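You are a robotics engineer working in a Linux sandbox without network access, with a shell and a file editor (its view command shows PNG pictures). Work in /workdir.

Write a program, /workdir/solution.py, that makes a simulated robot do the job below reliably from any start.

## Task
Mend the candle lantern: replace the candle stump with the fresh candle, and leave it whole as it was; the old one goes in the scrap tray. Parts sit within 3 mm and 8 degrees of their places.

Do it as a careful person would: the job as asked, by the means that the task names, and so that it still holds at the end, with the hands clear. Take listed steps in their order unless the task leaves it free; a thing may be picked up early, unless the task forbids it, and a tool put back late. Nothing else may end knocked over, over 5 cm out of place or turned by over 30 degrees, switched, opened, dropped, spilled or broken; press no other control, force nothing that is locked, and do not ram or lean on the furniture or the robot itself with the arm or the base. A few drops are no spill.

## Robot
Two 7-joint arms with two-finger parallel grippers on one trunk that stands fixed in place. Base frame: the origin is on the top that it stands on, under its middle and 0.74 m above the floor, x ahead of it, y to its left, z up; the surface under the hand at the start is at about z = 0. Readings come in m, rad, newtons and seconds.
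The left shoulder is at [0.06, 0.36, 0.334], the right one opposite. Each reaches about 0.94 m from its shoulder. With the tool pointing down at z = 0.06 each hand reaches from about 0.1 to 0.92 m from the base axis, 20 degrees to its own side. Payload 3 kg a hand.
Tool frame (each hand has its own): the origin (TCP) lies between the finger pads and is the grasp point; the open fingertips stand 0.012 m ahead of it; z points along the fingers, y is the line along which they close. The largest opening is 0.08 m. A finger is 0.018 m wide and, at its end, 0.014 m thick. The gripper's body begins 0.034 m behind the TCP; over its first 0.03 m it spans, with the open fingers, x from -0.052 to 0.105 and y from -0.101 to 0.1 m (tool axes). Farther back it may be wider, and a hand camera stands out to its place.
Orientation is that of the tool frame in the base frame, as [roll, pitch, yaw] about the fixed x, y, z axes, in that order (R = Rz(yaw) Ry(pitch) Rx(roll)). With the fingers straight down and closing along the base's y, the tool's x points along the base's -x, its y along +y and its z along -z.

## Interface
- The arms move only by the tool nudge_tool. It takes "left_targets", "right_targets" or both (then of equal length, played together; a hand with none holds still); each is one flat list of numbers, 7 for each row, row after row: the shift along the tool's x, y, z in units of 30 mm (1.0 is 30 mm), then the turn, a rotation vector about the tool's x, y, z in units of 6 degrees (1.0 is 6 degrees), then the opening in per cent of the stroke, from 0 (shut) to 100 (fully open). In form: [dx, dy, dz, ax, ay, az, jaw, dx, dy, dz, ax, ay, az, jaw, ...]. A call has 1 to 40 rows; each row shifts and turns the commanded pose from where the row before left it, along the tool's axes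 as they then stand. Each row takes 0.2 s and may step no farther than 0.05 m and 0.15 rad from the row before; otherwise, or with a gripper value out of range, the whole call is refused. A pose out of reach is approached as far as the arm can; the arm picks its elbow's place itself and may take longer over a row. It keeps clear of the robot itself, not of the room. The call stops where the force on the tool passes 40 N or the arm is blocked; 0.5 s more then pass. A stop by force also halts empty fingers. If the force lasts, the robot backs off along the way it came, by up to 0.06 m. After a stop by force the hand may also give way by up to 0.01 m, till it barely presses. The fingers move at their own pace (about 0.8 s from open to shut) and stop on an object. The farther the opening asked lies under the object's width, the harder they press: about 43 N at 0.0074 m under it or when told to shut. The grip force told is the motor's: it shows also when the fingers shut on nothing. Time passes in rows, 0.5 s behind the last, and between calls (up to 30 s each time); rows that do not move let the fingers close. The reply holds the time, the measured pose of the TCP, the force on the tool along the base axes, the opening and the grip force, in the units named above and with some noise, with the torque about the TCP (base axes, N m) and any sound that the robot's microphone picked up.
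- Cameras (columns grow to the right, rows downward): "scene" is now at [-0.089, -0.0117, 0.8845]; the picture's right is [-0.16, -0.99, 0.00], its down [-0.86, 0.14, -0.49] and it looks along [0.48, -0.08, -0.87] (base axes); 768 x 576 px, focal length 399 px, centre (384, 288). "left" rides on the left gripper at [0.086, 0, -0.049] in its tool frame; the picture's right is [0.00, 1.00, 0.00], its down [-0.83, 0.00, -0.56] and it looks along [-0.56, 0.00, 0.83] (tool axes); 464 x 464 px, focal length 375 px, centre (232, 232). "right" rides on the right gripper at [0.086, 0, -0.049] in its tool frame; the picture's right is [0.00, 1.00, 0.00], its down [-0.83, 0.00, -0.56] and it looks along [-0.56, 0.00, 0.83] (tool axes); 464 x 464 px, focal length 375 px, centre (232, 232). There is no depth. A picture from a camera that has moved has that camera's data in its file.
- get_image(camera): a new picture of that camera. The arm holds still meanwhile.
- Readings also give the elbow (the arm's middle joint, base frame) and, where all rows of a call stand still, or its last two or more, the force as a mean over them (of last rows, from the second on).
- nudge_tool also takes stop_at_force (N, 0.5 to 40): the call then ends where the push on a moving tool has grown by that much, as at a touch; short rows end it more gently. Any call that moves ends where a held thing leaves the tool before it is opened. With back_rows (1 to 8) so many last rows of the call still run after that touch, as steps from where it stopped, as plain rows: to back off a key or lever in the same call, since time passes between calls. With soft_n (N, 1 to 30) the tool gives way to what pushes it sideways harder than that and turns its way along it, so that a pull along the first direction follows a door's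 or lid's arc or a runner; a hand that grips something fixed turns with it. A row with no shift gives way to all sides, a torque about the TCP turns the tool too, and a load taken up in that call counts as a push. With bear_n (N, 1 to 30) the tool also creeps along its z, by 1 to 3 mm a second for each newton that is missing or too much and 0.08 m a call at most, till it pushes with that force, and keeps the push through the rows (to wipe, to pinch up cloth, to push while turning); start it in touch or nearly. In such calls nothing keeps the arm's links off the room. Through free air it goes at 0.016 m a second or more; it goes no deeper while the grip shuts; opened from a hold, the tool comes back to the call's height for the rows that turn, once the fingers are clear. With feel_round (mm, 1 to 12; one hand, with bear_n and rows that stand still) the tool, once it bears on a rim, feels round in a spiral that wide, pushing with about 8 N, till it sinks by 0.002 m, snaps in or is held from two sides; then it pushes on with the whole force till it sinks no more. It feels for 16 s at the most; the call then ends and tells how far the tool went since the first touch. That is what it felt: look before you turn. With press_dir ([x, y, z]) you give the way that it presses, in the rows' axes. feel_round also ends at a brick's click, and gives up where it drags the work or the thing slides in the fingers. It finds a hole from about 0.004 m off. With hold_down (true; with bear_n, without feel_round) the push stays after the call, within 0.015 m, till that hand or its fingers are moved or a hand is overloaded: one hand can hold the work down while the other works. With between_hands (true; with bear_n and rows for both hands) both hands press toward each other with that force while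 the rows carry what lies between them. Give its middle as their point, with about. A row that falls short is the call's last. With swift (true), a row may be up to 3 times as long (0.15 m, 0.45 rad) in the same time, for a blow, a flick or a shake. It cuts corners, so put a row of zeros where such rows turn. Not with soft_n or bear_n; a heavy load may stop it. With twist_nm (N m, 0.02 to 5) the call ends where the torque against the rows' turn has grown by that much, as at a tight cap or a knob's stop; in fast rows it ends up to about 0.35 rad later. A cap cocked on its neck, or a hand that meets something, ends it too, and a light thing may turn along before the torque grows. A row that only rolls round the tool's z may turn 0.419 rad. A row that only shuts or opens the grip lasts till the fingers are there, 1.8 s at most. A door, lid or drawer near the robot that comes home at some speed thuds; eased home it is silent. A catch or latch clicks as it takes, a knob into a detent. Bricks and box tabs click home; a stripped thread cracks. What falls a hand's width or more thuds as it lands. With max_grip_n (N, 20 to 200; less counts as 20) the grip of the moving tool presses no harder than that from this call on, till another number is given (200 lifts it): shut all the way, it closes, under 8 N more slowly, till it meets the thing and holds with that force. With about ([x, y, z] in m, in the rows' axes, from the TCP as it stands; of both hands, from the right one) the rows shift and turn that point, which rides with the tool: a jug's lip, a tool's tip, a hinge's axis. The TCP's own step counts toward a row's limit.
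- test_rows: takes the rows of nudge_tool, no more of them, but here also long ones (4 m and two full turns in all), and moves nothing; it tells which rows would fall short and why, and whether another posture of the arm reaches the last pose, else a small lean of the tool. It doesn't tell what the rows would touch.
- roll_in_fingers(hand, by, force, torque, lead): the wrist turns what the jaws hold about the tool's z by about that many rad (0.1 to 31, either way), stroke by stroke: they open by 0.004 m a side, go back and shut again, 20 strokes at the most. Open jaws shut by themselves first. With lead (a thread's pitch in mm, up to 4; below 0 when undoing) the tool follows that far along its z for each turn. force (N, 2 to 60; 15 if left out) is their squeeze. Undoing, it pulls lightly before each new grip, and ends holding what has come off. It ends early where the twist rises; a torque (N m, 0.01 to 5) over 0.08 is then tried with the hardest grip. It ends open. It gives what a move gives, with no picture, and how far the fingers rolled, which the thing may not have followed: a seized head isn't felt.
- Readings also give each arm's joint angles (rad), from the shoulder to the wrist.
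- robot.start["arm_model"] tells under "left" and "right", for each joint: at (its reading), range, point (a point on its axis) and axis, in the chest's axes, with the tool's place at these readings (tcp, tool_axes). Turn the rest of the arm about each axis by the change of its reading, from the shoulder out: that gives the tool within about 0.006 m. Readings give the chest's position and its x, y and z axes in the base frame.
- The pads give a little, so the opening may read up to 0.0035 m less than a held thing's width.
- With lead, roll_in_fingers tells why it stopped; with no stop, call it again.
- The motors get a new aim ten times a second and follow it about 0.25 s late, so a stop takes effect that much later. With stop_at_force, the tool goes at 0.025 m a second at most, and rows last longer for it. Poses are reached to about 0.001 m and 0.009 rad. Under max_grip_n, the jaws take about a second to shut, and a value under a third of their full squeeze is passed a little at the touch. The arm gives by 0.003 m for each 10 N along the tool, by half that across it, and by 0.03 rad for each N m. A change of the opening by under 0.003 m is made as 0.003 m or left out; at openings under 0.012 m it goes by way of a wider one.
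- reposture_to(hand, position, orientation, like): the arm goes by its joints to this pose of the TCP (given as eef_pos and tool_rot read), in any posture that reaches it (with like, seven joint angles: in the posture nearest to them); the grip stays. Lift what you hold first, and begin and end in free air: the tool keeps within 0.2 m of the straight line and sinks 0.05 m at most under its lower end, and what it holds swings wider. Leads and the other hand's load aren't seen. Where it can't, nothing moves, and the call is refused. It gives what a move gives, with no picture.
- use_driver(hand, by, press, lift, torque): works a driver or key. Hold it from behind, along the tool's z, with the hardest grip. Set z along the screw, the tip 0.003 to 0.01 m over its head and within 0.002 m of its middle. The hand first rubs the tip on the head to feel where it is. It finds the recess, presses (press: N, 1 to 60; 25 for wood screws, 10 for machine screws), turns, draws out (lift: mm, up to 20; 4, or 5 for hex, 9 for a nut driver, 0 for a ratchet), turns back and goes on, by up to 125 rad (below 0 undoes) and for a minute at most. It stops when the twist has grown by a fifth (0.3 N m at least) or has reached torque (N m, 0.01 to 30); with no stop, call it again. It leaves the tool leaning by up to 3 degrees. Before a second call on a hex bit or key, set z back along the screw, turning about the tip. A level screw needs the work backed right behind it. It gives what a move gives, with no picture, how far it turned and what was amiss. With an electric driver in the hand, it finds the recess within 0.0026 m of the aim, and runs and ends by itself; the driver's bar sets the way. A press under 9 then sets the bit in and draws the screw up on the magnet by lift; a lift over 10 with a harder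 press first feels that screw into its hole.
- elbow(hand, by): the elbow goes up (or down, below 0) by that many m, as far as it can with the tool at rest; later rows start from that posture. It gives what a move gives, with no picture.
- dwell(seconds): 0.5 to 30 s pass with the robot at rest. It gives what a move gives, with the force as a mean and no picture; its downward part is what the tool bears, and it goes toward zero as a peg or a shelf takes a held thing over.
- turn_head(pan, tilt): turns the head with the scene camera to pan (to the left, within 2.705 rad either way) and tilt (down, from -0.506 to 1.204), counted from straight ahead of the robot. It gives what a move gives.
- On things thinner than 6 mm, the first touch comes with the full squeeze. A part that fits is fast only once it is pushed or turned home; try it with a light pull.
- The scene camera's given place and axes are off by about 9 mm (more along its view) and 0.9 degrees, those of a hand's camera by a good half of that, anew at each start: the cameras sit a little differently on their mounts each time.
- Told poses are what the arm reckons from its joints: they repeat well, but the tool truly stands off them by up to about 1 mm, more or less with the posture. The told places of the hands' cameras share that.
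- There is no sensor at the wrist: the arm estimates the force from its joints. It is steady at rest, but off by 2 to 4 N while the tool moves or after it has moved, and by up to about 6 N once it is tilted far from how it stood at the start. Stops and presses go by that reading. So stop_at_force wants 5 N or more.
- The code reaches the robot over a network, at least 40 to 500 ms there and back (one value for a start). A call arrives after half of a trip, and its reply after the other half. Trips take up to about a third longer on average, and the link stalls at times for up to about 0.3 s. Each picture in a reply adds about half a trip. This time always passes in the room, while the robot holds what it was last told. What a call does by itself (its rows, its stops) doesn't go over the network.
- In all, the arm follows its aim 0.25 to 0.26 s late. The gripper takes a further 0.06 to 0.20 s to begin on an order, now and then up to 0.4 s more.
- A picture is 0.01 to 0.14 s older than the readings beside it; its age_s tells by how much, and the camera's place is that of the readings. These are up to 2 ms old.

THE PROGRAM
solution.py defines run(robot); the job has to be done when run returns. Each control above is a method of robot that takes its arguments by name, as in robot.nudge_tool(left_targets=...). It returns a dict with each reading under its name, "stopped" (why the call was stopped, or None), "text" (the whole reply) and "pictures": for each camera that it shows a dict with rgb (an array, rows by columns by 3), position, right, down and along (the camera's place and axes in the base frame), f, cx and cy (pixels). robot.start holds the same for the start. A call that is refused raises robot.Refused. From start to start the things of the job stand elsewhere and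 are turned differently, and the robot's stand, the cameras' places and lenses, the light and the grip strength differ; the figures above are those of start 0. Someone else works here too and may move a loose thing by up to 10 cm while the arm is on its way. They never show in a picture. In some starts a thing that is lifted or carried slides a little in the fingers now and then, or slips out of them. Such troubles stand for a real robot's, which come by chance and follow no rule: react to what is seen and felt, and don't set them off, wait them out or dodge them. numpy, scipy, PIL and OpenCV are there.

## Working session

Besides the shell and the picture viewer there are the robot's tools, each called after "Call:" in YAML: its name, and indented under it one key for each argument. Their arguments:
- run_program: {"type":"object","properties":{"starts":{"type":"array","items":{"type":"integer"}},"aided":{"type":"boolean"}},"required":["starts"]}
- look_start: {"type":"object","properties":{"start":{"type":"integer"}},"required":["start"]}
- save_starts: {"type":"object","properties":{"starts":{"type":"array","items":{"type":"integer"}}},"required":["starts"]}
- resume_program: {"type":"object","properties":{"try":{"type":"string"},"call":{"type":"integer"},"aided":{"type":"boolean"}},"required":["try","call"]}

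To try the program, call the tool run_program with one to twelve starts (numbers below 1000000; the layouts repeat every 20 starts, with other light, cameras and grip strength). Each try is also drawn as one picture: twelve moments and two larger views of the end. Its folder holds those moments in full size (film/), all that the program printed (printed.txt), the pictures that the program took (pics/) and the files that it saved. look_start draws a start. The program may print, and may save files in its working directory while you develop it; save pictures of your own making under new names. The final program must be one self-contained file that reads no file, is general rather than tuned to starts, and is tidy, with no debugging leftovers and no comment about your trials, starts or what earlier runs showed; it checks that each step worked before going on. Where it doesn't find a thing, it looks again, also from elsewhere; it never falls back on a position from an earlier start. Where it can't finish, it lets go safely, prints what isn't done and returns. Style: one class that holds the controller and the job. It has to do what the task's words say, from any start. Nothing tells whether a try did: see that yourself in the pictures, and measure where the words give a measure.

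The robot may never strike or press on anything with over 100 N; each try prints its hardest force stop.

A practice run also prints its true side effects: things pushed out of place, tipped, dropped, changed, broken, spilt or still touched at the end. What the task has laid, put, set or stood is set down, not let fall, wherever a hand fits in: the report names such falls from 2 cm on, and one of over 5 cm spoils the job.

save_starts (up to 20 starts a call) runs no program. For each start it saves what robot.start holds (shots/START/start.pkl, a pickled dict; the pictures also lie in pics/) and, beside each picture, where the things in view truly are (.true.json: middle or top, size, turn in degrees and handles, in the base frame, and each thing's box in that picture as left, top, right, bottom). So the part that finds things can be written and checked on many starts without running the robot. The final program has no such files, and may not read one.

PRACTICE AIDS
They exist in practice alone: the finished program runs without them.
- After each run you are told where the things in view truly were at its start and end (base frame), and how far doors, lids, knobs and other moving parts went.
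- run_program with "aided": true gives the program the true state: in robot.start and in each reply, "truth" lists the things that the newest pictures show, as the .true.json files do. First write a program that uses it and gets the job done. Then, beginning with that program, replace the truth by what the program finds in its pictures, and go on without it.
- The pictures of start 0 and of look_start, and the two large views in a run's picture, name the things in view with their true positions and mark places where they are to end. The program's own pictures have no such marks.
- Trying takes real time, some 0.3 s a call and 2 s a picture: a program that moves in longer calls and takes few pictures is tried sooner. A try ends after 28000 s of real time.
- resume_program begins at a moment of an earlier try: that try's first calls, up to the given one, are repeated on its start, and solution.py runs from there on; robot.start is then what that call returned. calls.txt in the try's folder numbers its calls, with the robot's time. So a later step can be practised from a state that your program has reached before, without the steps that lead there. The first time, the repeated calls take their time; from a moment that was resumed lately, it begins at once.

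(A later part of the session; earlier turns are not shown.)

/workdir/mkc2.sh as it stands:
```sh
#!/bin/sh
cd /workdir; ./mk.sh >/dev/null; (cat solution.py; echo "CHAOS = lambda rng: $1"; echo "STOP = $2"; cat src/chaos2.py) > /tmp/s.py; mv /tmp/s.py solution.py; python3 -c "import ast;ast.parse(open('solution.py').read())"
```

```bash
cd /workdir && cat src/c_motion.py src/e_run.py src/chaos2.py
```

```text
    # ---------------------------------------------------------------- the arms

    def call(self, control, **arguments):
        try:
            reply = getattr(self.robot, control)(**arguments)
        except self.robot.Refused as refusal:
            raise RuntimeError(f"{control} was refused: {refusal}") from refusal
        if "left_eef_pos" in reply:
            self.reading = reply
        if self.held:
            self.at[self.held] = self.pose() @ self.grasp
        return reply

    def pose(self, hand=None):
        hand = hand or self.hand
        turn = Rotation.from_euler("xyz", self.reading[hand + "_tool_rot"]).as_rotvec()
        return motion([*self.reading[hand + "_eef_pos"], *turn]) @ DOWN

    def gap(self):
        return self.reading[self.hand + "_finger_gap"]

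    def set_jaw(self, opening):
        self.jaw = 100 * min(opening / 0.08, 1.0)
        self.call("nudge_tool", **{self.hand + "_targets": [0.0] * 6 + [self.jaw]})

    def follow(self, goals, step=0.03, **guard):
        """Go through the poses in straight lines, gently up and down. Tells whether the move was stopped."""
        path, rows = [self.aim[self.hand]], []
        for goal in goals:
            start, whole = path[-1], between(path[-1], goal)
            climb = abs(goal - start)[2, 3] / (0.009 if self.held else 0.016)
            count = int(max(np.linalg.norm(whole[:3]) / step, np.linalg.norm(whole[3:]) / 0.12, climb)) + 1
            path.extend(start @ motion(np.outer(np.arange(1, count + 1) / count, whole)))
        for behind, ahead in zip(path, path[1:]):
            row = between(behind @ DOWN, ahead @ DOWN)
            rows.append([*row[:3] / 0.03, *row[3:] / np.radians(6), self.jaw])
        for first in range(0, len(rows), 40):
            targets = {self.hand + "_targets": np.ravel(rows[first:first + 40]).tolist()}
            stopped = self.call("nudge_tool", **targets, **guard)["stopped"]
            end = path[min(first + 40, len(rows))]
            miss = between(end, self.pose())
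            if stopped or np.linalg.norm(miss[:3]) > 0.02:
                break
        lost_track = stopped or np.linalg.norm(miss[:3]) > 0.004
        self.aim[self.hand] = self.pose() if lost_track else end @ motion(miss / 2)
        if self.held and stopped:
            self.call("dwell", seconds=0.5)
        if self.held and self.gap() < self.grip_width[self.held] - 0.008:
            name, self.held = self.held, None
            self.fallen.add(name)
            self.settle(name)
            raise RuntimeError(f"the {name} slipped out of the fingers")
        return bool(stopped)

    def move(self, *goals, within=0.004, **options):
        """Go through the poses and settle on the last one, or raise."""
        for _ in range(4):
            if self.follow(goals, **options):
                raise RuntimeError(f"the {self.hand} hand was stopped on its way")
            goals = goals[-1:]
            miss = np.linalg.norm(between(goals[0], self.pose()) * [1, 1, 1, 0.1, 0.1, 0.1])
            if miss < within or miss > 0.03:
                break
        if miss > max(within, 0.005):
            self.blocked.append((self.hand, goals[0]))
            raise RuntimeError(f"the {self.hand} hand fell {miss:.3f} m short")

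    def lift_to(self, z, **options):
        goal = self.aim[self.hand].copy()
        goal[2, 3] = z
        self.move(goal, **options)

    @staticmethod
    def polar(hand, x, y, yaw):
        """Distance and bearing from the shoulder, and the last joint's angle for that yaw."""
        dx, dy = x - SHOULDER[hand][0], y - SHOULDER[hand][1]
        bearing = np.arctan2(dy, dx)
        return np.hypot(dx, dy), bearing, wrap(SIDE[hand] * (yaw - bearing) - np.mean(TWIST)) + np.mean(TWIST)

    def slack(self, hand, xy):
        """How far these places lie inside the hand's reach, and away from the other arm and the mast."""
        own, other, mast = (np.linalg.norm(xy - side * SHOULDER[hand], axis=-1) for side in ((1, 1), (1, -1), 0))
        return np.min([own - REACH[0], REACH[1] - own, other - 0.18, mast - 0.12], 0)

    def reachers(self, xy):
        slack = {hand: self.slack(hand, xy) for hand in SIDE}
        return [hand for hand in SIDE if slack[hand] >= min(0, max(slack.values()))]

    def obstacles(self):
        robot = [("mast", upright(0, 0, 0, np.pi / 2))] + [("arm base", upright(*xy, 0)) for xy in SHOULDER.values()]
        return [(name, apply(pose, self.clouds[name])) for name, pose in [*self.at.items(), *robot]]

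    def overhang(self, hand, stances, leave_out=()):
        """For rows of x, y, yaw: how far each obstacle point lies beside each part of the hand and its load,
        and at which height of the TCP it is level with that part's underside."""
        clouds = [cloud for name, cloud in self.obstacles() if name not in (self.held, *leave_out)]
        points = np.vstack([np.empty((0, 3)), *clouds])
        x, y, yaw = np.asarray(stances).T[..., None]
        dx, dy = points[:, 0] - x, points[:, 1] - y
        ahead, aside = dx * np.cos(yaw) + dy * np.sin(yaw), np.abs(dy * np.cos(yaw) - dx * np.sin(yaw))
        parts = [(np.hypot(np.maximum(back - ahead, ahead - front).clip(0), (aside - half).clip(0)), underside)
                 for back, front, half, underside in HAND_BOXES]
        bearing = self.polar(hand, x, y, yaw)[1]
        parts.append((np.hypot(dx + 0.088 * np.cos(bearing), dy + 0.088 * np.sin(bearing)) - 0.07, 0.14))
        if self.held:
            load = apply(self.grasp, self.clouds[self.held])
            parts.append((np.hypot(dx, dy) - np.hypot(*load[:, :2].T).max(), self.grasp[2, 3]))
        return (np.hstack([beside.clip(0) for beside, _ in parts]),
                np.hstack([points[:, 2] - underside for _, underside in parts]))

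    def headroom(self, stances):
        """For rows of x, y, yaw: the lowest height of the TCP at which the hand and its load clear everything."""
        beside, level = self.overhang(self.hand, stances, ("mast", "arm base"))
        floor = -self.grasp[2, 3] if self.held else 0.013
        return np.where(beside < 0.025, level, floor).max(1, initial=floor) + CLEARANCE.get(self.held, 0.035)

    def clear_height(self):
        pose = self.pose()
        return self.headroom([(*pose[:2, 3], yaw_of(pose))])[0]

    def ease(self, hand, xy, z, yaws, leave_out=()):
        """Rate yaws of the hand at a place, by the room that it has there and by the wrist's twist."""
        beside, level = self.overhang(hand, [(*xy, yaw) for yaw in yaws], leave_out)
        room = np.hypot(beside, (z - level).clip(0)).min(1)
        twist = self.polar(hand, *xy, yaws)[2]
        ease = np.minimum(room, 0.03 + 0.2 * room.clip(0, 0.08)) - 0.002 * np.abs(twist - np.mean(TWIST))
        for blocked_hand, pose in self.blocked:
            if blocked_hand == hand and np.linalg.norm(pose[:2, 3] - xy) < 0.04:
                ease[np.abs(wrap(yaws - yaw_of(pose))) < 0.6] *= 0.3
        return np.where((twist > TWIST[0]) & (twist < TWIST[1]), ease, -1)

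    def travel(self, goal, within=0.004):
        """Go round the shoulder to a pose, or to as low over it as is safe. A load is carried low."""
        self.make_way(OTHER[self.hand], goal[:2, 3])
        if self.pose()[2, 3] > HIGHEST + 0.05:
            self.lift_to(HIGHEST, within=0.05)
        here = self.aim[self.hand]
        ends = [self.polar(self.hand, *pose[:2, 3], yaw_of(pose)) for pose in (here, goal)]
        chord = (goal - here)[:2, 3]
        share = np.linspace(0, 1, int(max(np.hypot(*chord) / 0.025, abs(ends[1][2] - ends[0][2]) / 0.11)) + 2)
        distance, bearing, twist = (np.array(ends[0]) + np.outer(share, np.subtract(ends[1], ends[0]))).T
        arc = SHOULDER[self.hand] + distance[:, None] * np.c_[np.cos(bearing), np.sin(bearing)]
        routes = []
        for bulge in (0, 0.15, -0.15, 0.3, -0.3, 0.5, -0.5) if self.held else (0,):
            route = np.c_[arc + bulge * np.outer(np.sin(np.pi * share), chord[::-1] * [1, -1]),
                          bearing + SIDE[self.hand] * twist]
            if not bulge or self.slack(self.hand, route[:, :2]).min() >= min(0, self.slack(self.hand, arc).min()):
                heights = self.headroom(route)
                routes.append((heights.mean() + 0.05 * abs(bulge), heights, route))
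        _, heights, route = min(routes, key=lambda option: option[0])
        heights = maximum_filter1d(heights, 3)
        if self.held:
            heights = heights.clip(min(here[2, 3], goal[2, 3]))
            heights[-1] = max(heights[-1], goal[2, 3])
            heights = np.minimum(np.maximum.accumulate(heights), np.maximum.accumulate(heights[::-1])[::-1])
        else:
            heights = np.maximum(heights.max(), np.linspace(here[2, 3], goal[2, 3], len(share)))
        if heights[0] > here[2, 3] + 0.01:
            self.lift_to(heights[0], within=within)
        self.move(*(upright(x, y, z, yaw) for (x, y, yaw), z in zip(route, heights)), within=within)
        lowest = max(goal[2, 3], self.clear_height())
        if lowest < heights[-1] - 0.002:
            self.lift_to(lowest, within=within)

    def rise_clear(self):
        """Go straight up till the hand, and what it holds, is clear."""
        z = min(self.clear_height(), CRUISE)
        if z > self.pose()[2, 3]:
            self.lift_to(z, step=0.015, within=0.01)

    def reposture(self, hand, facing, bend):
        """Keep an empty hand where it is, but turn its shoulder to face that way. A refusal does no harm."""
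        pose = self.pose(hand)
        _, bearing, twist = self.polar(hand, *pose[:2, 3], yaw_of(pose))
        like = [-SIDE[hand] * facing, 0, SIDE[hand] * (facing - bearing), bend, 0, 3.2 - bend, twist]
        try:
            self.call("reposture_to", hand=hand, position=pose[:3, 3].tolist(), like=np.array(like).tolist(),
                      orientation=Rotation.from_matrix((pose @ DOWN)[:3, :3]).as_euler("xyz").tolist())
        except RuntimeError:
            return
        self.aim[hand] = self.pose(hand)

    def unwind(self):
        """Bring a drifted elbow back into the arm's plane, if the hand is empty and high up."""
        joints, pose = self.reading[self.hand + "_joint angles"], self.pose()
        if abs(joints[2]) > 0.7 and not self.held and pose[2, 3] > CRUISE - 0.01:
            self.reposture(self.hand, self.polar(self.hand, *pose[:2, 3], 0)[1], joints[3])

    def make_way(self, idle, xy):
        """Turn the idle arm's shoulder so that its narrow side faces a place nearby."""
        distance, bearing, _ = self.polar(idle, *xy, 0)
        joints = self.reading[idle + "_joint angles"]
        if distance < 0.32 and abs(wrap(bearing + SIDE[idle] * joints[0], np.pi)) > 0.35:
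            self.reposture(idle, bearing, joints[3])

    def stow(self, hand):
        """Raise an empty hand up and out to its side."""
        rest = upright(0.23, SIDE[hand] * 0.73, 0.74, SIDE[hand] * 1.1)
        if np.linalg.norm((self.pose(hand) - rest)[:3, 3]) > 0.05:
            working, self.hand = self.hand, hand
            self.travel(upright(*rest[:2, 3], HIGHEST, yaw_of(rest)), within=0.05)
            self.move(rest, within=0.05)
            self.hand = working

    def use(self, hand):
        """Make this the working hand, with the other one stowed."""
        self.stow(OTHER[hand])
        self.hand = hand
        self.unwind()

def run(robot):
    LanternMender(robot).mend()
# practice only: lays the held part on its side, or lets it go, to practise the recovery
class Chaos(Dev):
    def __init__(s, robot):
        super().__init__(robot)
        s.rng = np.random.default_rng(int(abs(robot.start['left_eef_pos'][0] * 1e4 + robot.start['right_eef_pos'][1] * 1e4 + robot.start['pictures']['scene']['rgb'][::50, ::50].sum())))
        s.todo = CHAOS(s.rng); print('   chaos', s.todo)
    def place(s, goal):
        for item in s.todo[:1]:
            name, when, z, lean = item
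            if s.held == name and when == goal and z:
                s.todo.remove(item)
                p = s.tipping_spot(name, s.hand)[0]; s.travel(upright(0, 0, z) @ p @ upright(0.03, 0, 0))
                s.follow([s.aim[s.hand] @ motion([0, 0, 0, 0, lean, 0])])
                print(f'   [{s.n}] CHAOS drop', item, s.pose()[:3, 3] * 1000)
                s.set_jaw(0.08); s.call('dwell', seconds=1.5)
                s.held = None; s.fallen.add(name); s.settle(name); s.lift_to(0.2)
                raise RuntimeError(f'the {name} slipped out of the fingers')
        return super().place(goal)
    def lay_near(s, name):
        item = s.todo.pop(0); d = np.linalg.norm(s.bare - s.at['foot'][:2, 3], axis=1)
        tree = KDTree(np.vstack([c[:, :2] for n, c in s.obstacles() if n != name]))
        ok = s.bare[(d < item[3]) & (s.slack(s.hand, s.bare) > 0.02) & (tree.query(s.bare)[0] > 0.06)]
        s.pick(name, max(s.grips(name, s.hand), key=lambda g: g[1] - g[2])[0])
        for _ in range(99):
            xy = ok[s.rng.integers(len(ok))]; yaw = s.rng.uniform(0, 6.28)
            if s.ease(s.hand, xy, 0.03, np.array([yaw]))[0] > 0.008: break
        goal = upright(*xy, -s.grasp[2, 3], yaw); s.travel(goal); s.touch_down(goal); s.held = None; s.settle(name); s.set_jaw(0.08); s.lift_to(0.1)
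        print(f'   [{s.n}] CHAOS laid', xy * 1000, yaw); raise RuntimeError('laid')
    def can_tip(s, name):
        if s.tilt[name] and s.todo and s.todo[0][0] == name and not s.todo[0][2]: s.lay_near(name)
        return super().can_tip(name)
    def transfer(s, name, goal):
        if not s.todo and STOP and name == 'chimney': raise RuntimeError('enough')
        return super().transfer(name, goal)
Dev = Chaos
```

```bash
cd /workdir && cat src/d_job.py
```

```text
    # ---------------------------------------------------------------- finding things

    def overview(self, pan=0.0):
        """A picture of the table from the head, with both arms out of the way."""
        for hand in SIDE:
            self.stow(hand)
            self.make_way(hand, SHOULDER[hand] + (0.2, -0.15 * SIDE[hand]))
        self.call("turn_head", pan=pan, tilt=1.1)
        return self.look("scene")

    def survey(self):
        """Find everything roughly, and the bare parts of the table."""
        areas = {"leaflet": (upright(0.58, 0, 0, -np.pi / 2), 0.3), "foot": (upright(0.35, 0, 0), 0.5),
                 "tray": (upright(0.35, 0, 0, np.pi / 2), 0.55), "candle": (upright(0.35, 0, 0), 0.55)}
        for pan in (0.0, -0.4, 0.4):
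            view = self.overview(pan)
            for name in [name for name in areas if name not in self.at]:
                pose, share = self.scan(view, name, *areas[name])
                if share > 0.35:
                    self.at[name] = pose
                    self.at.update({part: pose @ upright(0, 0, SEAT_HEIGHT[part]) for part in self.stack(name)[1:]})
            self.bare = self.bare if self.bare is not None else self.bare_places(view)
            if all(name in self.at for name in areas):
                return
        missing = [name for name in ("foot", "tray", "candle") if name not in self.at]
        if missing:
            raise RuntimeError("can't find the " + " or the ".join(missing))

    def bare_places(self, view):
        """Places that have nothing but the table's colour for 6 cm around."""
        points = grid(np.arange(0.04, 0.72, 0.01), np.arange(-0.6, 0.605, 0.01), [0]).reshape(68, -1, 3)
        colour = self.sample(view["tones"], self.project(view, points))[..., :2]
        table = np.nanmedian(colour[8:40, 20:-20].reshape(-1, 2), 0)
        bare = (np.abs(colour - table) < 0.07).all(2).astype(np.uint8)
        bare = cv2.erode(bare, cv2.getStructuringElement(cv2.MORPH_ELLIPSE, (13, 13)), borderValue=0)
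        return points[::2, ::2, :2][bare[::2, ::2] > 0]

    def viewpoint(self, name, z, back=0.0, aside=0.0):
        """The easiest pose of the hand from which it sees a thing."""
        xy = self.at[name][:2, 3]
        poses = [upright(*xy, z, yaw) @ upright(-back, aside, 0) for yaw in np.radians(np.arange(0, 360, 15))]
        return max(poses, key=lambda pose: self.ease(self.hand, pose[:2, 3], z, np.array([yaw_of(pose)]))[0]
                   + min(0, self.slack(self.hand, pose[:2, 3]))
                   - 0.002 * abs(wrap(yaw_of(pose) - yaw_of(self.pose()))))

    def anchor(self, name):
        """The thing by which a part is measured: the foot gives the place of the seated glass and stump."""
        return "foot" if name in {"chimney", "stump"} - self.handled else name

    def look_round(self, name):
        """Look for a thing from above, and from other sides if it isn't seen. Tells whether it was."""
        z = max(CRUISE, self.at[name][2, 3] + 0.15)
        stances = [(z, 0.06, 0), (z, 0.15, 0), (z, 0.06, 0.13), (z, 0.06, -0.13)]
        if name == "candle" and self.on[name] == "foot":  # its brass pan is only made out from close by there
            stances.insert(0, (0.135, 0, 0))
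        for stance in stances:
            self.travel(self.viewpoint(name, *stance), within=0.1)
            self.unwind()
            view = self.look()
            if all(self.spot(view, thing) for thing in dict.fromkeys((self.stack(name)[0], self.anchor(name)))):
                if name in self.handled:
                    self.settle(name)
                return True
        return False

    def find(self, name, hand=None):
        """Find a thing with a hand that reaches it, or else with the head."""
        hands = self.reachers(self.at[name][:2, 3])
        self.use(hand or (self.hand if self.hand in hands else hands[0]))
        if self.hand not in self.calibrated:
            self.calibrate(name)
        if not self.look_round(name):
            self.fallen.add(name)
            self.spot(self.overview(), self.anchor(name), 0.4)
            raise RuntimeError(f"the {name} isn't where it was")

    def survey_poses(self, name):
        """Poses from which the working hand sees a thing: from high up, then from all round."""
        yield self.viewpoint(name, CRUISE + 0.04, back=0.07)
        xy = self.at[name][:2, 3]
        z = max(self.top(part) for part in self.stack(name)) + (0.2 if name == "tray" else 0.065)
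        yaws = self.polar(self.hand, *xy, 0)[1] + SIDE[self.hand] * np.linspace(TWIST[0] + 0.2, TWIST[1] - 0.2, 15)
        ease = self.ease(self.hand, xy, z, yaws)
        yaws = yaws[ease >= min(0.02, np.median(ease))]
        middle = yaws[len(yaws) // 2]
        for yaw, back, aside in ((middle, 0.07, 0), (yaws[0], 0.01, 0), (middle, 0.01, 0.04),
                                 (middle, 0.01, -0.04), (yaws[-1], 0.01, 0)):
            pose = upright(*xy, z, yaw) @ upright(-back, aside, 0)
            if self.slack(self.hand, pose[:2, 3]) > min(0, self.slack(self.hand, xy)) - 0.03:
                yield pose

    def calibrate(self, wanted):
        """Work out how the working hand's camera sits on its mount, from several views of a clear-cut thing."""
        names = [name for name in ("foot", "candle", "cap", "tray") if self.stack(name)[0] == name
                 and self.slack(self.hand, self.at[name][:2, 3]) > 0] or self.stack(wanted)[:1]
        name = names[self.disagreements // 2 % len(names)]
        before, sightings, agreeing = self.at[name], [], []
        parts = [name] + ["cap"] * ("cap" not in self.handled and name == "foot")
        shifts = grid(*[np.arange(-8, 9) * 0.002] * 2, [0])
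        self.mount[self.hand] = np.eye(4)
        for stance in self.survey_poses(name):
            self.travel(stance, within=0.15)
            self.unwind()
            view = self.look()
            if not sightings:
                self.spot(view, name)
            for part in parts:
                anchors = [upright(0, 0, z) @ self.at[part] for z in (-0.009, 0, 0.009)]
                freedom = np.vstack([self.standing(part), [0, 0, 0.01, 0, 0, 0]])
                pose, share = self.search(view, self.unhidden(view, part), part, anchors, shifts, freedom)
                if share > 0.4:
                    seen = np.linalg.solve(view["pose"] @ self.mount[self.hand], pose[:, 3])[:3]
                    sightings.append((view["pose"], seen, self.at[part][2, 3]))
                    agreeing = self.adjust_mount(name, sightings)
        if len(agreeing) < 3 * len(parts) + 1:
            self.disagreements += 1
            self.spot(self.overview(), name, 0.4)
            raise RuntimeError(f"the views of the {name} don't agree")
        self.adjust_mount(name, agreeing)
        if not self.calibrated:
            offset = upright(*(self.at[name] - before)[:3, 3].clip(-0.035, 0.035))
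            for other in set(self.at) - set(self.stack(name)):
                self.at[other] = offset @ self.at[other]
            self.bare = self.bare + offset[:2, 3]
        self.calibrated.add(self.hand)

    def adjust_mount(self, name, sightings):
        """Take the camera's offset and the thing's place that fit the sightings best; give those that agree.
        A sighting is the camera's told pose, a point of the thing's axis as it saw it, and that point's height."""
        spread = np.array([0.004, 0.004, 0.007, 0.008, 0.008, 0.008])
        eyes, seen, heights = map(np.array, zip(*sightings))
        distance = np.linalg.norm(seen, axis=1, keepdims=True)
        rays, doubt_in_depth = seen / distance, 1 - 1 / np.hypot(1, 25 * distance ** 2)

        def misses(x):
            points = np.array([[*x[6:] / 1000, z, 1] for z in heights])
            miss = np.linalg.solve(eyes @ motion(x[:6] * spread), points[..., None])[:, :3, 0] - seen
            return 1000 * (miss - doubt_in_depth * rays * (miss * rays).sum(1, keepdims=True))

        x = least_squares(lambda x: np.r_[misses(x).ravel(), x[:6]], np.r_[np.zeros(6), 1000 * self.at[name][:2, 3]],
                          loss="soft_l1", f_scale=2).x
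        self.mount[self.hand] = motion(x[:6] * spread)
        self.believe(name, upright(*x[6:] / 1000, self.at[name][2, 3], yaw_of(self.at[name])))
        return [sighting for sighting, miss in zip(sightings, misses(x)) if np.linalg.norm(miss) < 4]

    def top(self, name):
        return apply(self.at[name], self.clouds[name])[:, 2].max()

    # ---------------------------------------------------------------- choosing places

    def tray_spot(self, hand):
        """The pose in the tray nearest its middle that the hand reaches well."""
        spots = [self.at["tray"] @ upright(x, 0, TRAY_FLOOR) for x in np.linspace(-0.035, 0.035, 15)]
        best = max(spots, key=lambda pose: min(self.slack(hand, pose[:2, 3]), 0.04)
                   - 0.1 * np.linalg.norm((pose - self.at["tray"])[:2, 3]))
        return upright(*best[:3, 3])

    def free_spot(self, name, hands):
        """A bare place that these hands reach, near the thing and by a clear way, but clear of the work to come."""
        ways = np.linspace(self.at[name][:2, 3], self.bare, 12)
        score = -0.3 * np.linalg.norm(ways[-1] - ways[0], axis=1)
        for hand in hands:
            score += 10 * np.minimum(self.slack(hand, self.bare) - 0.04, 0)
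        for other, cloud in self.obstacles():
            if other != name and self.on.get(other) != "foot":
                apart = KDTree(cloud[:, :2]).query(ways)[0]
                wanted = 0.19 if "chimney" in (name, other) and other in ("foot", "candle", "chimney") else 0.12
                wanted += {"arm base": 0.06, "mast": 0.015}.get(other, 0)
                score += 10 * np.minimum(apart[-1] - wanted + 0.04, 0) + 2 * np.minimum(apart[-1] - wanted, 0)
                score += 2 * np.minimum(apart.min(0) - 0.09, 0) * (name == "chimney")
        if name not in SQUARE:
            ends = [self.at["candle"], self.tray_spot("left")]
            if name == "cap":
                ends.append(self.free_spot("chimney", hands) if self.on["chimney"] == "foot" else self.at["chimney"])
            for end in ends:
                apart = KDTree(np.linspace(self.at["foot"][:2, 3], end[:2, 3], 12)).query(self.bare)[0]
                score += np.minimum(apart - (0.2 if name == "chimney" else 0.13), 0)
        return upright(*self.bare[score.argmax()], 0, yaw_of(self.at[name]))

    def leaning_room(self, name, hand, stances):
        """For rows of x, y, yaw: how much room and reach a hand has to spare for leaning far over there."""
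        x, y, yaw = np.transpose(stances)
        swept = np.c_[x, y] + np.linspace(-0.05, 0.2, 6)[:, None, None] * np.c_[np.cos(yaw), np.sin(yaw)]
        others = KDTree(np.vstack([cloud[:, :2] for other, cloud in self.obstacles() if other != name]))
        distance, _, twist = self.polar(hand, x, y, yaw)
        return np.min([others.query(swept)[0].min(0) - 0.12, self.bare[:, 0].max() - swept[..., 0].max(0),
                       0.14 - np.abs(distance - 0.53), 0.1 * (0.7 - np.abs(twist + 1.75))], 0)

    def tipping_spot(self, name, hand):
        """A pose on the bare table at which a lying part can be tipped up, and the room to spare there."""
        stances = np.vstack([np.c_[self.bare, np.full(len(self.bare), yaw)] for yaw in np.radians(range(0, 360, 15))])
        room = self.leaning_room(name, hand, stances).clip(max=0.03)
        best = (room - 0.02 * np.linalg.norm(stances[:, :2] - self.at[name][:2, 3], axis=1)).argmax()
        return upright(*stances[best, :2], 0, stances[best, 2]), room[best]

    def can_tip(self, name):
        """Whether a part lies so that the working hand can tip it up where it is."""
        stance = (*self.at[name][:2, 3], yaw_of(self.at[name]))
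        return self.tilt[name] and (self.leaning_room(name, self.hand, [stance])[0]
                                    > self.tipping_spot(name, self.hand)[1] - 0.03)

    def seat(self, name):
        """Where a part belongs in the lantern."""
        return self.at["foot"] @ upright(0, 0, SEAT_HEIGHT[name], 0 if name in SQUARE else -(self.spin or 0))

    def destination(self, name, goal, hand):
        """What this hand can bring a part to, and its pose there: the goal, or a place to hand it over."""
        if self.tilt[name]:
            return "table", self.tipping_spot(name, hand)[0]
        if goal == "table":
            return goal, self.free_spot(name, [hand])
        pose = self.tray_spot(hand) if goal == "tray" else self.seat(name)
        if hand in self.reachers(pose[:2, 3]):
            return goal, pose
        return "table", self.free_spot(name, SIDE)

    def spins(self, name, onto, pose, hand, turn):
        """Rate the spins that a part may be given at a pose, for a hand that is turned by `turn` against it."""
        count = 4 if name in SQUARE and onto == "foot" else 24
        spins = np.arange(count) * 2 * np.pi / count
        leave_out = [name] + (self.stack("foot") if onto == "foot" else [])
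        z = pose[2, 3] + self.grip_height[name]
        ease = self.ease(hand, pose[:2, 3], z, yaw_of(pose) + spins + turn, leave_out)
        if self.tilt[name]:
            ease *= 1 - 0.3 * np.abs(wrap(spins))
        elif name not in SQUARE:
            ease[0] += 0.01
        return spins[ease.argmax()], ease.max()

    def grips(self, name, hand):
        """Turns of the hand against a part, each with its ease and with how far askew or aslant it would grip."""
        pose = self.at[name]
        turns = np.radians(np.arange(0, 360, 15))
        askew = np.abs(wrap(turns, np.pi) if self.tilt[name] else wrap(turns, np.pi / 2) * (name in SQUARE))
        allowed = askew < (0.01 if self.on[name] == "foot" else 0.6)
        z = pose[2, 3] + self.grip_height[name]
        ease = self.ease(hand, pose[:2, 3], z, yaw_of(pose) + turns, self.stack(name))
        aslant = np.abs(pose[2, 1] * np.cos(turns) - pose[2, 0] * np.sin(turns))
        return zip(turns[allowed], ease[allowed], (askew + 0.3 * aslant)[allowed])

    def plan(self, name, goal):
        """Whether there is room at a part, and the hand and its turn that suit both taking and setting it down."""
        xy, options = self.at[name][:2, 3], []
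        for hand in SIDE:
            strained = hand not in self.reachers(xy)
            if strained and self.slack(hand, xy) < -0.02:
                continue
            onto, target = self.destination(name, goal, hand)
            for turn, ease, askew in self.grips(name, hand):
                setting = self.spins(name, onto, target, hand, turn)[1]
                merit = min(ease, setting) + 0.3 * (ease + setting) + 0.1 * (onto == goal) + 0.04 * (hand == self.hand)
                options.append((ease > 0.002, merit - 0.2 * strained - askew, hand, turn))
        has_room, _, hand, turn = max(options)
        return has_room, hand, turn

    def making_room(self, name, goal):
        """Steps that would give a hand more room at a part."""
        for part in ("chimney", "cap"):
            if part != name and np.linalg.norm((self.at[part] - self.at[name])[:2, 3]) < 0.22:
                if self.on[part] == "table":
                    return [(part, "table")]
                if name == "cap":
                    return [(part, "table"), (name, "table")] + [(part, "foot")] * (goal == "foot")
        raise RuntimeError(f"there is no room for a hand at the {name}")

    # ---------------------------------------------------------------- handling

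    def recheck(self, view, name):
        """Measure a thing again, and raise if it has gone, moved far, or lies another way."""
        before, tilt = self.at[name], self.tilt[name]
        if not self.spot(view, name):
            raise RuntimeError(f"lost sight of the {name}")
        change = between(before, self.at[name])
        if np.hypot(*change[:2]) > 0.012:
            raise RuntimeError(f"the {name} has moved by {np.hypot(*change[:2]):.3f} m")
        if self.tilt[name] != tilt or (tilt and abs(change[5]) > 0.3):
            raise RuntimeError(f"the {name} doesn't lie as it seemed to")

    def close_on(self, name, turn, lean=0.0):
        """Bring the fingers round a part, with a look from above it and one from there, and shut them on it."""
        def grip(above=0.0):
            return self.at[name] @ upright(0, 0, self.grip_height[name] + above, turn)

        hover = self.top(name) + 0.05 - grip()[2, 3]
        self.travel(grip(hover))
        self.move(grip(hover))
        self.recheck(self.look(), self.anchor(name))
        self.move(grip(hover - 0.025), within=0.001)
        self.move(grip(), within=0.0015, stop_at_force=14)
        if self.on[name] != "rim":
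            self.recheck(self.look(), self.anchor(name))
            self.move(grip() @ motion([0, 0, 0, 0, lean, 0]), within=0.0008)
        self.set_jaw(0)
        self.handled.add(name)
        if not -0.006 < self.gap() - self.grip_width[name] < (0.02 if name in SQUARE or self.tilt[name] else 0.006):
            raise RuntimeError(f"the fingers closed to {self.gap():.4f} m, not on the {name}")

    def tip_up(self, name):
        """Turn a lying part about the line of the fingers, far enough for it to come to stand when it is let go."""
        back, over = np.radians(LEAN * min(1, (self.tilt[name] - 15) / np.ptp(LEAN)))
        self.close_on(name, 0, back)
        base = upright(*self.pose()[:2, 3], 0, yaw_of(self.pose()))
        _, front, _, underside = HAND_BOXES[-1]
        lowest = max(front * np.sin(over) - underside * np.cos(over), 0.015) + 0.003
        self.move(*(base @ motion([0, 0, 0.06, 0, lean, 0]) for lean in (back, over)), step=0.008)
        self.follow([base @ motion([0, 0, lowest, 0, over, 0])], step=0.002, stop_at_force=8)
        self.set_jaw(0.08)
        self.move(self.aim[self.hand] @ upright(0, 0, 0.06), base @ upright(0.05, 0, 0.13), step=0.01)
        self.model(name)

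    def pick(self, name, turn):
        self.close_on(name, turn)
        if not self.tilt[name]:
            self.fallen.discard(name)
        self.grasp = np.linalg.inv(self.pose()) @ self.at[name]
        self.grasp[1, 3] = 0
        askew = name in SQUARE and self.gap() > GRIP_WIDTH[name] + 0.0015
        self.sure_grip = self.on[name] == "table" and not askew
        if name in SQUARE and not askew:
            self.grasp = self.grasp @ upright(0, 0, 0, -wrap(yaw_of(self.grasp), np.pi / 2))
        self.held, self.on[name], self.sunk = name, "hand", 0.0
        self.lift_to(self.pose()[2, 3] + 0.02, step=0.008)
        self.rise_clear()
        self.spot_held(self.look())

    def fetch(self, name, goal, doubtful):
        """Take a part up with the hand that suits it, after a look at where it is to go if that is in doubt.
        Tells whether there was room for that."""
        has_room, hand, turn = self.plan(name, goal)
        doubtful = doubtful and self.destination(name, goal, hand)[0] != "table"
        if has_room and (hand != self.hand or doubtful):
            for thing in [goal] * doubtful + [name]:
                self.find(thing, hand)
            has_room, hand, turn = self.plan(name, goal)
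        if has_room:
            if hand != self.hand:
                raise RuntimeError(f"the {name} needs the other hand")
            self.pick(name, turn)
        return has_room

    def hand_at(self, pose, above=0.0):
        """The pose of the hand that brings the held part to a pose, or over it."""
        return upright(0, 0, above) @ pose @ np.linalg.inv(self.grasp)

    def touch_down(self, goal):
        """Lower the hand till its load bears. Gives how far above the goal that was."""
        for force in (8, 14):
            touched = self.follow([upright(0, 0, -self.sunk - 0.014) @ goal], step=0.0015, stop_at_force=force)
            above = (self.pose() - goal)[2, 3]
            if not touched or above < 0.002:
                break
        return above

    def insert(self, spin):
        """Fit the held part into the lantern, and tell whether it sank to the depth of its seat. Each place is
        first tried lightly, so that a part which catches neither tips in the fingers nor drags the foot."""
        def stance(above, aside=(0, 0)):
            return self.hand_at(self.seat(self.held) @ spin, above) @ upright(*aside, 0)

        def height():
            return (self.pose() - stance(0))[2, 3]

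        view = self.look()
        self.spot_held(view)
        self.recheck(view, "foot")
        self.move(stance(max(height(), 0.018)), within=0.001)
        self.move(stance(0.018), step=0.005, within=0.001, stop_at_force=14)
        view = self.look()
        self.spot_held(view)
        self.spot(view, "foot", 0.01)
        rim, shallow = SEAT_DEPTH[self.held], 0
        for aside in SPIRAL * SPIRAL_SCALE[self.held]:
            self.move(stance(rim + 0.002, aside), step=0.004, within=0.0004, stop_at_force=14)
            self.follow([stance(rim - 0.0022, aside)], step=0.001, stop_at_force=10)
            if height() < rim - 0.0011:
                above = self.touch_down(stance(0, aside))
                if any(-0.005 < above + slide < (0.003 if self.sunk else 0.0015) for slide in (0, self.sunk)):
                    return True
                shallow += 1
            self.lift_to(stance(rim + 0.002)[2, 3], within=0.002)
            if shallow > 2:  # it goes in but stops short, so the grip isn't what it is taken to be
                break
        return False

    def place(self, goal):
        """Set the held part down at the goal, or on the table if it doesn't go there."""
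        name = self.held
        onto, target = self.destination(name, goal, self.hand)
        spin, ease = self.spins(name, onto, target, self.hand, -yaw_of(self.grasp))
        if (ease <= 0 and onto != "table") or (onto == "foot" and not self.sure_grip):
            return self.place("table")
        spin = upright(0, 0, 0, spin)
        self.travel(self.hand_at(target @ spin, 0.02))
        if onto != "foot":
            self.spot_held(self.look())
            if self.touch_down(self.hand_at(target @ spin)) > (0.012 if onto == "tray" else 0.032):
                raise RuntimeError(f"the {name} came to rest too high")
        elif not self.insert(spin):
            print(f"The {name} doesn't sink into its seat; taking a new grip.")
            self.rise_clear()
            return self.place("table")
        self.held = None
        self.settle(name)
        if (name, onto) == ("chimney", "foot"):
            self.handled.discard(name)
        self.set_jaw(self.grip_width[name] + 0.016)
        self.lift_to(max(self.top(name) + 0.02, self.pose()[2, 3]), step=0.015)
        self.jaw = 100.0
        self.lift_to(self.top(name) + 0.07)

    def is_set(self, name, goal):
        """Whether a part was seen where it should be. The glass is the hardest to measure."""
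        if self.on[name] != goal or goal != "foot":
            return self.on[name] == goal and not self.tilt[name]
        miss = between(self.seat(name), self.at[name])
        askew = abs(wrap(miss[5], np.pi / 2)) * (name in SQUARE)
        return np.hypot(*miss[:2]) < (0.007 if name == "chimney" else 0.004) and askew < 0.12

    def back_off(self):
        """Go straight up to where the hand, and what it holds, is clear."""
        if not self.held:
            self.set_jaw(0.08)
        self.rise_clear()

    def transfer(self, name, goal):
        """Bring a part to the table, the tray or the foot, and see that it is there.
        If there is no room to take it, give the steps that are to be done instead."""
        placed, troubles = False, 0
        for _ in range(18):
            try:
                if troubles:
                    self.back_off()
                if self.held and troubles in (1, 2) and self.destination(name, goal, self.hand)[0] != "table":
                    self.look_round(goal)
                if not self.held:
                    self.find(name)
                    if (placed or goal == "tray") and self.is_set(name, goal):
                        return []
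                    placed = False
                    if self.can_tip(name):
                        self.tip_up(name)
                        placed = True
                        continue
                    if not self.fetch(name, goal, goal == "tray" or troubles > 0):
                        return self.making_room(name, goal) + [(name, goal)]
                    troubles = 0
                self.place(goal if troubles < 2 else "table")
                placed = True
            except RuntimeError as trouble:
                print(f"Bringing the {name} to the {goal}: {trouble}.")
                troubles += 1
        raise RuntimeError(f"couldn't bring the {name} to the {goal}")

    # ---------------------------------------------------------------- the job

    def mend(self):
        steps = [("cap", "table"), ("chimney", "table"), ("stump", "tray"),
                 ("candle", "foot"), ("chimney", "foot"), ("cap", "foot")]
        try:
            self.survey()
            self.hand = max(SIDE, key=lambda hand: sum(
                weight * np.clip(self.slack(hand, pose[:2, 3]), 0, 0.04) for weight, pose in
                ((3, self.at["foot"]), (1, self.at["candle"]), (1, self.tray_spot(hand)))))
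            for _ in range(16):
                if steps:
                    steps[:1] = self.transfer(*steps[0])
        except Exception as trouble:
            print(f"Stopped: {trouble}.")
        self.withdraw()
        if steps:
            print("Not done: " + ", ".join(f"the {name} to the {goal}" for name, goal in steps) + ".")
        else:
            print("The lantern is whole again with the fresh candle; the stump is in the scrap tray.")

    def withdraw(self):
        """Set down whatever is still held, and take the hand clear."""
        for _ in range(3):
            try:
                self.back_off()
                if self.held:
                    self.place("table")
                self.lift_to(max(self.pose()[2, 3], CRUISE + 0.08))
                return
            except RuntimeError as trouble:
                print(f"While withdrawing: {trouble}.")
```

```bash
cd /workdir && cp -r src src_bak6 && ./mkc2.sh "[('cap','table',0.1,rng.uniform(1.2,1.4))] + [('cap','',0,0.2)] * int(rng.integers(2))" True && tail -3 solution.py && cat src/dev.py && ls runs | tail -5 && ls runs/033* | head -30
```

```text
        if not s.todo and STOP and name == 'chimney': raise RuntimeError('enough')
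        return super().transfer(name, goal)
Dev = Chaos
import pickle, time, traceback
np.set_printoptions(precision=1, suppress=True, linewidth=200)
NM = {'foot': 'lantern foot', 'candle': 'fresh candle', 'tray': 'scrap tray', 'leaflet': 'leaflet', 'cap': 'smoke cap', 'chimney': 'glass chimney', 'stump': 'candle stump'}
HH = {'foot': .0125, 'candle': .032, 'leaflet': .133, 'cap': .026, 'chimney': .0875, 'stump': .029, 'tray': .004}
TRUTH = False
LINES = []
def print(*a): LINES.append(' '.join(str(x) for x in a))
class Dev(LanternMender):
    def __init__(s, robot):
        s.log = []; s.last = {}; s.truth = {}; s.n = 0; s.t0 = time.time()
        super().__init__(robot)
    def call(s, control, **a):
        r = super().call(control, **a); s.n += 1
        if r.get('stopped') and 'as much as was asked' not in r['stopped']: print(f'   [{s.n}] t={s.reading["time"]} STOP', r['stopped'][:90], 'z', s.pose()[2, 3].round(4), 'gap', s.gap())
        for k in r:
            if control != 'get_image' and ('leant' in k or 'reach' in k or 'heard' in k or 'sound' in k or 'micro' in k): print(f'   [{s.n}] NOTE', k, r[k])
        for t in r.get('truth') or []:
            for k, n in NM.items():
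                if t['name'] == n and 'centre' in t:
                    c = np.array(t['centre']); held = k == s.held
                    if held: c = apply(np.linalg.inv(s.pose()), c); t = dict(t, tilt=round(abs(t['tilt'] - np.degrees(np.arccos(min(1, s.pose()[2, 2]))))))
                    now = (held, c, t['yaw'] - np.degrees(yaw_of(s.pose())) * held, t['tilt'])
                    old = s.last.get(k)
                    if old and old[0] == held and (np.linalg.norm(old[1] - c) > 0.0022 or abs(wrap(now[2] - old[2], 360)) > 2.5 or abs(old[3] - now[3]) > 2):
                        print(f'   [{s.n}] !!! TRUE', 'SLIDE' if held else 'MOVE', k, old[1] * 1000, '->', c * 1000, 'yaw', round(wrap(now[2] - old[2], 360)), 'tilt', old[3], now[3], 'hand', s.pose()[:3, 3] * 1000, 'gap', s.gap())
                    s.last[k] = now
        if control == 'get_image':
            s.truth = {k: t for t in r.get('truth') or [] for k, n in NM.items() if t['name'] == n}
            cam = a['camera']; p = {k: v for k, v in r['pictures'][cam].items() if k != 'rgb'}
            import sys
            f = sys._getframe(); st = []
            while f: st.append(f.f_code.co_name); f = f.f_back
            s.log.append(dict(n=s.n, cam=cam, pic=p, truth=s.truth, at=dict(s.at), on=dict(s.on), held=s.held, grasp=s.grasp.copy(), mount=dict(s.mount), hand=s.hand,
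                              reading={k: v for k, v in s.reading.items() if k not in ('pictures', 'truth', 'arm_model')}, where=[w for w in st[2:7] if w not in ('transfer', 'mend', 'run')][:2]))
        return r
    def err(s, name):
        t = s.truth.get(name)
        if not t: return ''
        c = apply(s.at[name], np.array([0, 0, HH[name]]))
        if s.tilt[name]:
            a = np.radians(s.tilt[name]); k = HH[name] - WAIST[name][0]; c = apply(s.at[name], np.array([-k * np.sin(a), 0, s.grip_height[name] - 0.003 + k * np.cos(a)]))
        tilt = np.degrees(np.arccos(min(1, s.at[name][2, 2])))
        return f"err {(c - t.get('centre', t.get('top'))) * 1000} yaw {np.degrees(wrap(yaw_of(s.at[name]) - np.radians(t['yaw']), np.pi / 2)):.1f} tilt {tilt:.1f}/{t.get('tilt')}"
    def fit(s, *a):
        r = super().fit(*a); s.shares = getattr(s, 'shares', []) + [round(float(r[1]), 2)]; return r
    def edges(s, *a):
        r = super().edges(*a)
        if a[-1] == 1: s.shares = s.shares + [len(r[0][1])]
        return r
    def spot(s, view, name, *a):
        s.shares = []; ok = super().spot(view, name, *a)
        print(f'   [{s.n}] {s.log[-1]["where"]} spot {name} {ok} {"LYING %d" % s.tilt[name] if s.tilt[name] else ""} {s.shares if len(s.shares) < 13 else s.shares[:1] + [max(s.shares[i:i + 4]) for i in range(len(s.shares) - 12, len(s.shares), 4)]}', s.err(name), f'z={s.pose()[2,3]:.3f}'); return ok
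    def spot_held(s, view):
        s.shares = []; g = s.grasp; r = super().spot_held(view)
        print(f'   [{s.n}] held {s.held} {s.shares} d={(s.grasp - g)[:3, 3] * 1000}', s.err(s.held), 'gap', s.gap()); return r
    def adjust_mount(s, names, sg):
        ok = super().adjust_mount(names, sg)
        print('   mount', len(ok), len(sg), s.hand, between(np.eye(4), s.mount[s.hand]) * 1000, s.err(names)); return ok
    def survey(s):
        super().survey(); print('   survey', {n: (s.at[n][:2, 3] * 1000, s.err(n)) for n in ('foot', 'candle', 'tray', 'leaflet') if n in s.at}, len(s.bare))
    def transfer(s, name, goal):
        print(f'== {name} -> {goal} call {s.n} t={s.reading["time"]} real {time.time() - s.t0:.0f}'); return super().transfer(name, goal)
    def pick(s, name, turn):
        super().pick(name, turn); print(f'   [{s.n}] picked', 'SLID' * bool(abs(s.grasp[2, 3] + s.grip_height[name]) > 0.003), name, s.hand, 'gap', s.gap(), s.grasp[:3, 3] * 1000, 'q', np.array(s.reading[s.hand + '_joint angles']))
    def follow(s, goals, step=0.03, **g):
        r = super().follow(goals, step, **g)
        if g.get('stop_at_force') == 10:
            T = s.truth; rel = ''
            print(f'   [{s.n}] probe {s.held}', between(goals[-1], s.pose())[:3] * 1000, 'FREE' if (s.pose() - goals[-1])[2, 3] < 0.0011 else 'CAUGHT')
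        return r
    def tip_up(s, name):
        print(f'   [{s.n}] TIP', name, s.hand, s.tilt[name], s.at[name][:2, 3], s.polar(s.hand, *s.at[name][:2, 3], yaw_of(s.at[name]))); super().tip_up(name)
    def insert(s, spin):
        try: return super().insert(spin)
        except RuntimeError: print('   insert raised'); raise
    def touch_down(s, goal):
        r = super().touch_down(goal); print(f'   [{s.n}] touch', round(r * 1000, 1), s.held, s.err(s.held), 'at', goal[:3, 3] * 1000, 'xy off', (s.pose() - goal)[:2, 3] * 1000); return r
def run(robot):
    d = Dev(robot)
    try: d.mend()
    except BaseException: print(traceback.format_exc())
    finally:
        print('END calls', d.n, 'pics', len(d.log), 't', d.reading['time'], 'real', round(time.time() - d.t0))
        open('dev.txt', 'w').write('\n'.join(LINES) + '\n')
        pickle.dump(d.log, open('log.pkl', 'wb'))
032_start208
033_start200
033_start201
033_start204
033_start208
runs/033_start200:
calls.txt
dev.txt
film
film.png
log.pkl
pics
printed.txt
solution.py

runs/033_start201:
calls.txt
dev.txt
film
film.png
log.pkl
pics
printed.txt
solution.py

runs/033_start204:
calls.txt
dev.txt
film
film.png
log.pkl
pics
printed.txt
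solution.py
```

Call:
run_program:
  starts: [200,201,204,208,210,213]
  aided: true

```text
start 200: the program ran to its end; ended at 211 s after 88 calls; force stops 0; side effects: none; picture: runs/034_start200/film.png
truly, at the start (base frame, m): lantern foot middle [0.251, 0.001, 0.013], turned -43.0 degrees; fresh candle middle [0.362, 0.239, 0.032], turned 156.0 degrees; glass chimney middle [0.251, 0.001, 0.104], turned -43.0 degrees; smoke cap middle [0.251, 0.001, 0.209], turned -43.0 degrees; candle stump middle [0.251, 0.001, 0.045], turned -43.0 degrees; scrap tray top [0.31, -0.36, 0.004], turned -90.0 degrees; leaflet middle [0.604, 0.012, 0.133], turned -72.0 degrees
truly, at the end (base frame, m): lantern foot middle [0.251, 0.001, 0.013], turned -43.0 degrees; fresh candle middle [0.361, 0.225, 0.032], turned 151.0 degrees; glass chimney middle [0.251, 0.001, 0.104], turned -43.0 degrees; smoke cap middle [0.446, 0.511, 0.026], turned 122.0 degrees; candle stump middle [0.251, 0.001, 0.045], turned -43.0 degrees; scrap tray top [0.31, -0.36, 0.004], turned -90.0 degrees

start 201: the program ran to its end; ended at 469 s after 266 calls; force stops 0; side effects: none; picture: runs/034_start201/film.png
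truly, at the start (base frame, m): lantern foot middle [0.349, -0.02, 0.013], turned -151.0 degrees; fresh candle middle [0.194, 0.221, 0.032], turned -85.0 degrees; glass chimney middle [0.349, -0.02, 0.104], turned -151.0 degrees; smoke cap middle [0.349, -0.02, 0.209], turned -151.0 degrees; candle stump middle [0.349, -0.02, 0.045], turned -151.0 degrees; scrap tray top [0.26, -0.31, 0.004], turned -90.0 degrees; leaflet middle [0.583, -0.129, 0.133], turned -84.0 degrees
truly, at the end (base frame, m): lantern foot middle [0.349, -0.02, 0.013], turned -151.0 degrees; fresh candle middle [0.349, -0.02, 0.048], turned -152.0 degrees; glass chimney middle [0.349, -0.021, 0.104], turned -152.0 degrees; smoke cap middle [0.349, -0.021, 0.209], turned -148.0 degrees; candle stump middle [0.262, -0.275, 0.033], turned 134.0 degrees; scrap tray top [0.26, -0.31, 0.004], turned -90.0 degrees; leaflet middle [0.583, -0.129, 0.133], turned -84.0 degrees

start 204: the program ran to its end; ended at 304 s after 115 calls; force stops 0; side effects: none; picture: runs/034_start204/film.png
truly, at the start (base frame, m): lantern foot middle [0.37, -0.111, 0.013], turned -42.0 degrees; fresh candle middle [0.337, 0.09, 0.032], turned 134.0 degrees; glass chimney middle [0.37, -0.111, 0.104], turned -42.0 degrees; smoke cap middle [0.37, -0.111, 0.209], turned -42.0 degrees; candle stump middle [0.37, -0.111, 0.045], turned -42.0 degrees; scrap tray top [0.31, -0.41, 0.004], turned -90.0 degrees; leaflet middle [0.617, 0.0, 0.133], turned -100.0 degrees; scrap tray middle [0.31, -0.41, 0.013], turned -90.0 degrees
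truly, at the end (base frame, m): lantern foot middle [0.37, -0.111, 0.013], turned -42.0 degrees; fresh candle middle [0.337, 0.09, 0.032], turned 134.0 degrees; glass chimney middle [0.37, -0.111, 0.104], turned -42.0 degrees; smoke cap middle [0.464, 0.445, 0.026], turned -86.0 degrees; candle stump middle [0.37, -0.111, 0.045], turned -42.0 degrees; scrap tray top [0.31, -0.41, 0.004], turned -90.0 degrees

start 208: the program ran to its end; ended at 234 s after 97 calls; force stops 0; side effects: none; picture: runs/034_start208/film.png
truly, at the start (base frame, m): lantern foot middle [0.362, 0.271, 0.013], turned -97.0 degrees; fresh candle middle [0.248, 0.109, 0.032], turned 177.0 degrees; glass chimney middle [0.362, 0.271, 0.104], turned -97.0 degrees; smoke cap middle [0.362, 0.271, 0.209], turned -97.0 degrees; candle stump middle [0.362, 0.271, 0.045], turned -97.0 degrees; scrap tray top [0.31, -0.21, 0.004], turned -90.0 degrees; leaflet middle [0.596, 0.158, 0.133], turned -96.0 degrees
truly, at the end (base frame, m): lantern foot middle [0.362, 0.271, 0.013], turned -97.0 degrees; fresh candle middle [0.248, 0.109, 0.032], turned 177.0 degrees; glass chimney middle [0.362, 0.271, 0.104], turned -97.0 degrees; smoke cap middle [0.61, -0.366, 0.026], turned -108.0 degrees; candle stump middle [0.362, 0.271, 0.045], turned -97.0 degrees; scrap tray top [0.31, -0.21, 0.004], turned -90.0 degrees

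start 210: the program ran to its end; ended at 290 s after 130 calls; force stops 0; side effects: none; picture: runs/034_start210/film.png
truly, at the start (base frame, m): lantern foot middle [0.176, -0.106, 0.013], turned -114.0 degrees; fresh candle middle [0.316, 0.174, 0.032], turned -78.0 degrees; glass chimney middle [0.176, -0.106, 0.104], turned -114.0 degrees; smoke cap middle [0.176, -0.106, 0.209], turned -114.0 degrees; candle stump middle [0.176, -0.106, 0.045], turned -114.0 degrees; leaflet middle [0.524, -0.14, 0.133], turned -109.0 degrees; scrap tray middle [0.26, -0.41, 0.013], turned -90.0 degrees
truly, at the end (base frame, m): lantern foot middle [0.176, -0.106, 0.013], turned -114.0 degrees; fresh candle middle [0.316, 0.174, 0.032], turned -78.0 degrees; glass chimney middle [0.176, -0.106, 0.104], turned -114.0 degrees; smoke cap middle [0.508, 0.393, 0.026], turned 147.0 degrees; candle stump middle [0.176, -0.106, 0.045], turned -114.0 degrees; scrap tray top [0.26, -0.41, 0.004], turned -90.0 degrees

start 213: the program ran to its end; ended at 121 s after 60 calls; force stops 0; side effects: lantern crown is still touched; picture: runs/034_start213/film.png
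truly, at the start (base frame, m): lantern foot middle [0.308, -0.04, 0.013], turned -93.0 degrees; fresh candle middle [0.186, 0.185, 0.032], turned -143.0 degrees; glass chimney middle [0.308, -0.04, 0.104], turned -93.0 degrees; smoke cap middle [0.308, -0.04, 0.209], turned -93.0 degrees; candle stump middle [0.308, -0.04, 0.045], turned -93.0 degrees; scrap tray top [0.31, -0.36, 0.004], turned -90.0 degrees; leaflet middle [0.525, 0.082, 0.133], turned -92.0 degrees
truly, at the end (base frame, m): lantern foot middle [0.308, -0.04, 0.013], turned -93.0 degrees; fresh candle middle [0.186, 0.185, 0.032], turned -143.0 degrees; glass chimney middle [0.308, -0.04, 0.104], turned -93.0 degrees; smoke cap middle [0.101, -0.177, 0.076], turned -146.0 degrees; candle stump middle [0.308, -0.04, 0.045], turned -93.0 degrees; scrap tray top [0.31, -0.36, 0.004], turned -90.0 degrees; scrap tray middle [0.31, -0.36, 0.013], turned -90.0 degrees
```

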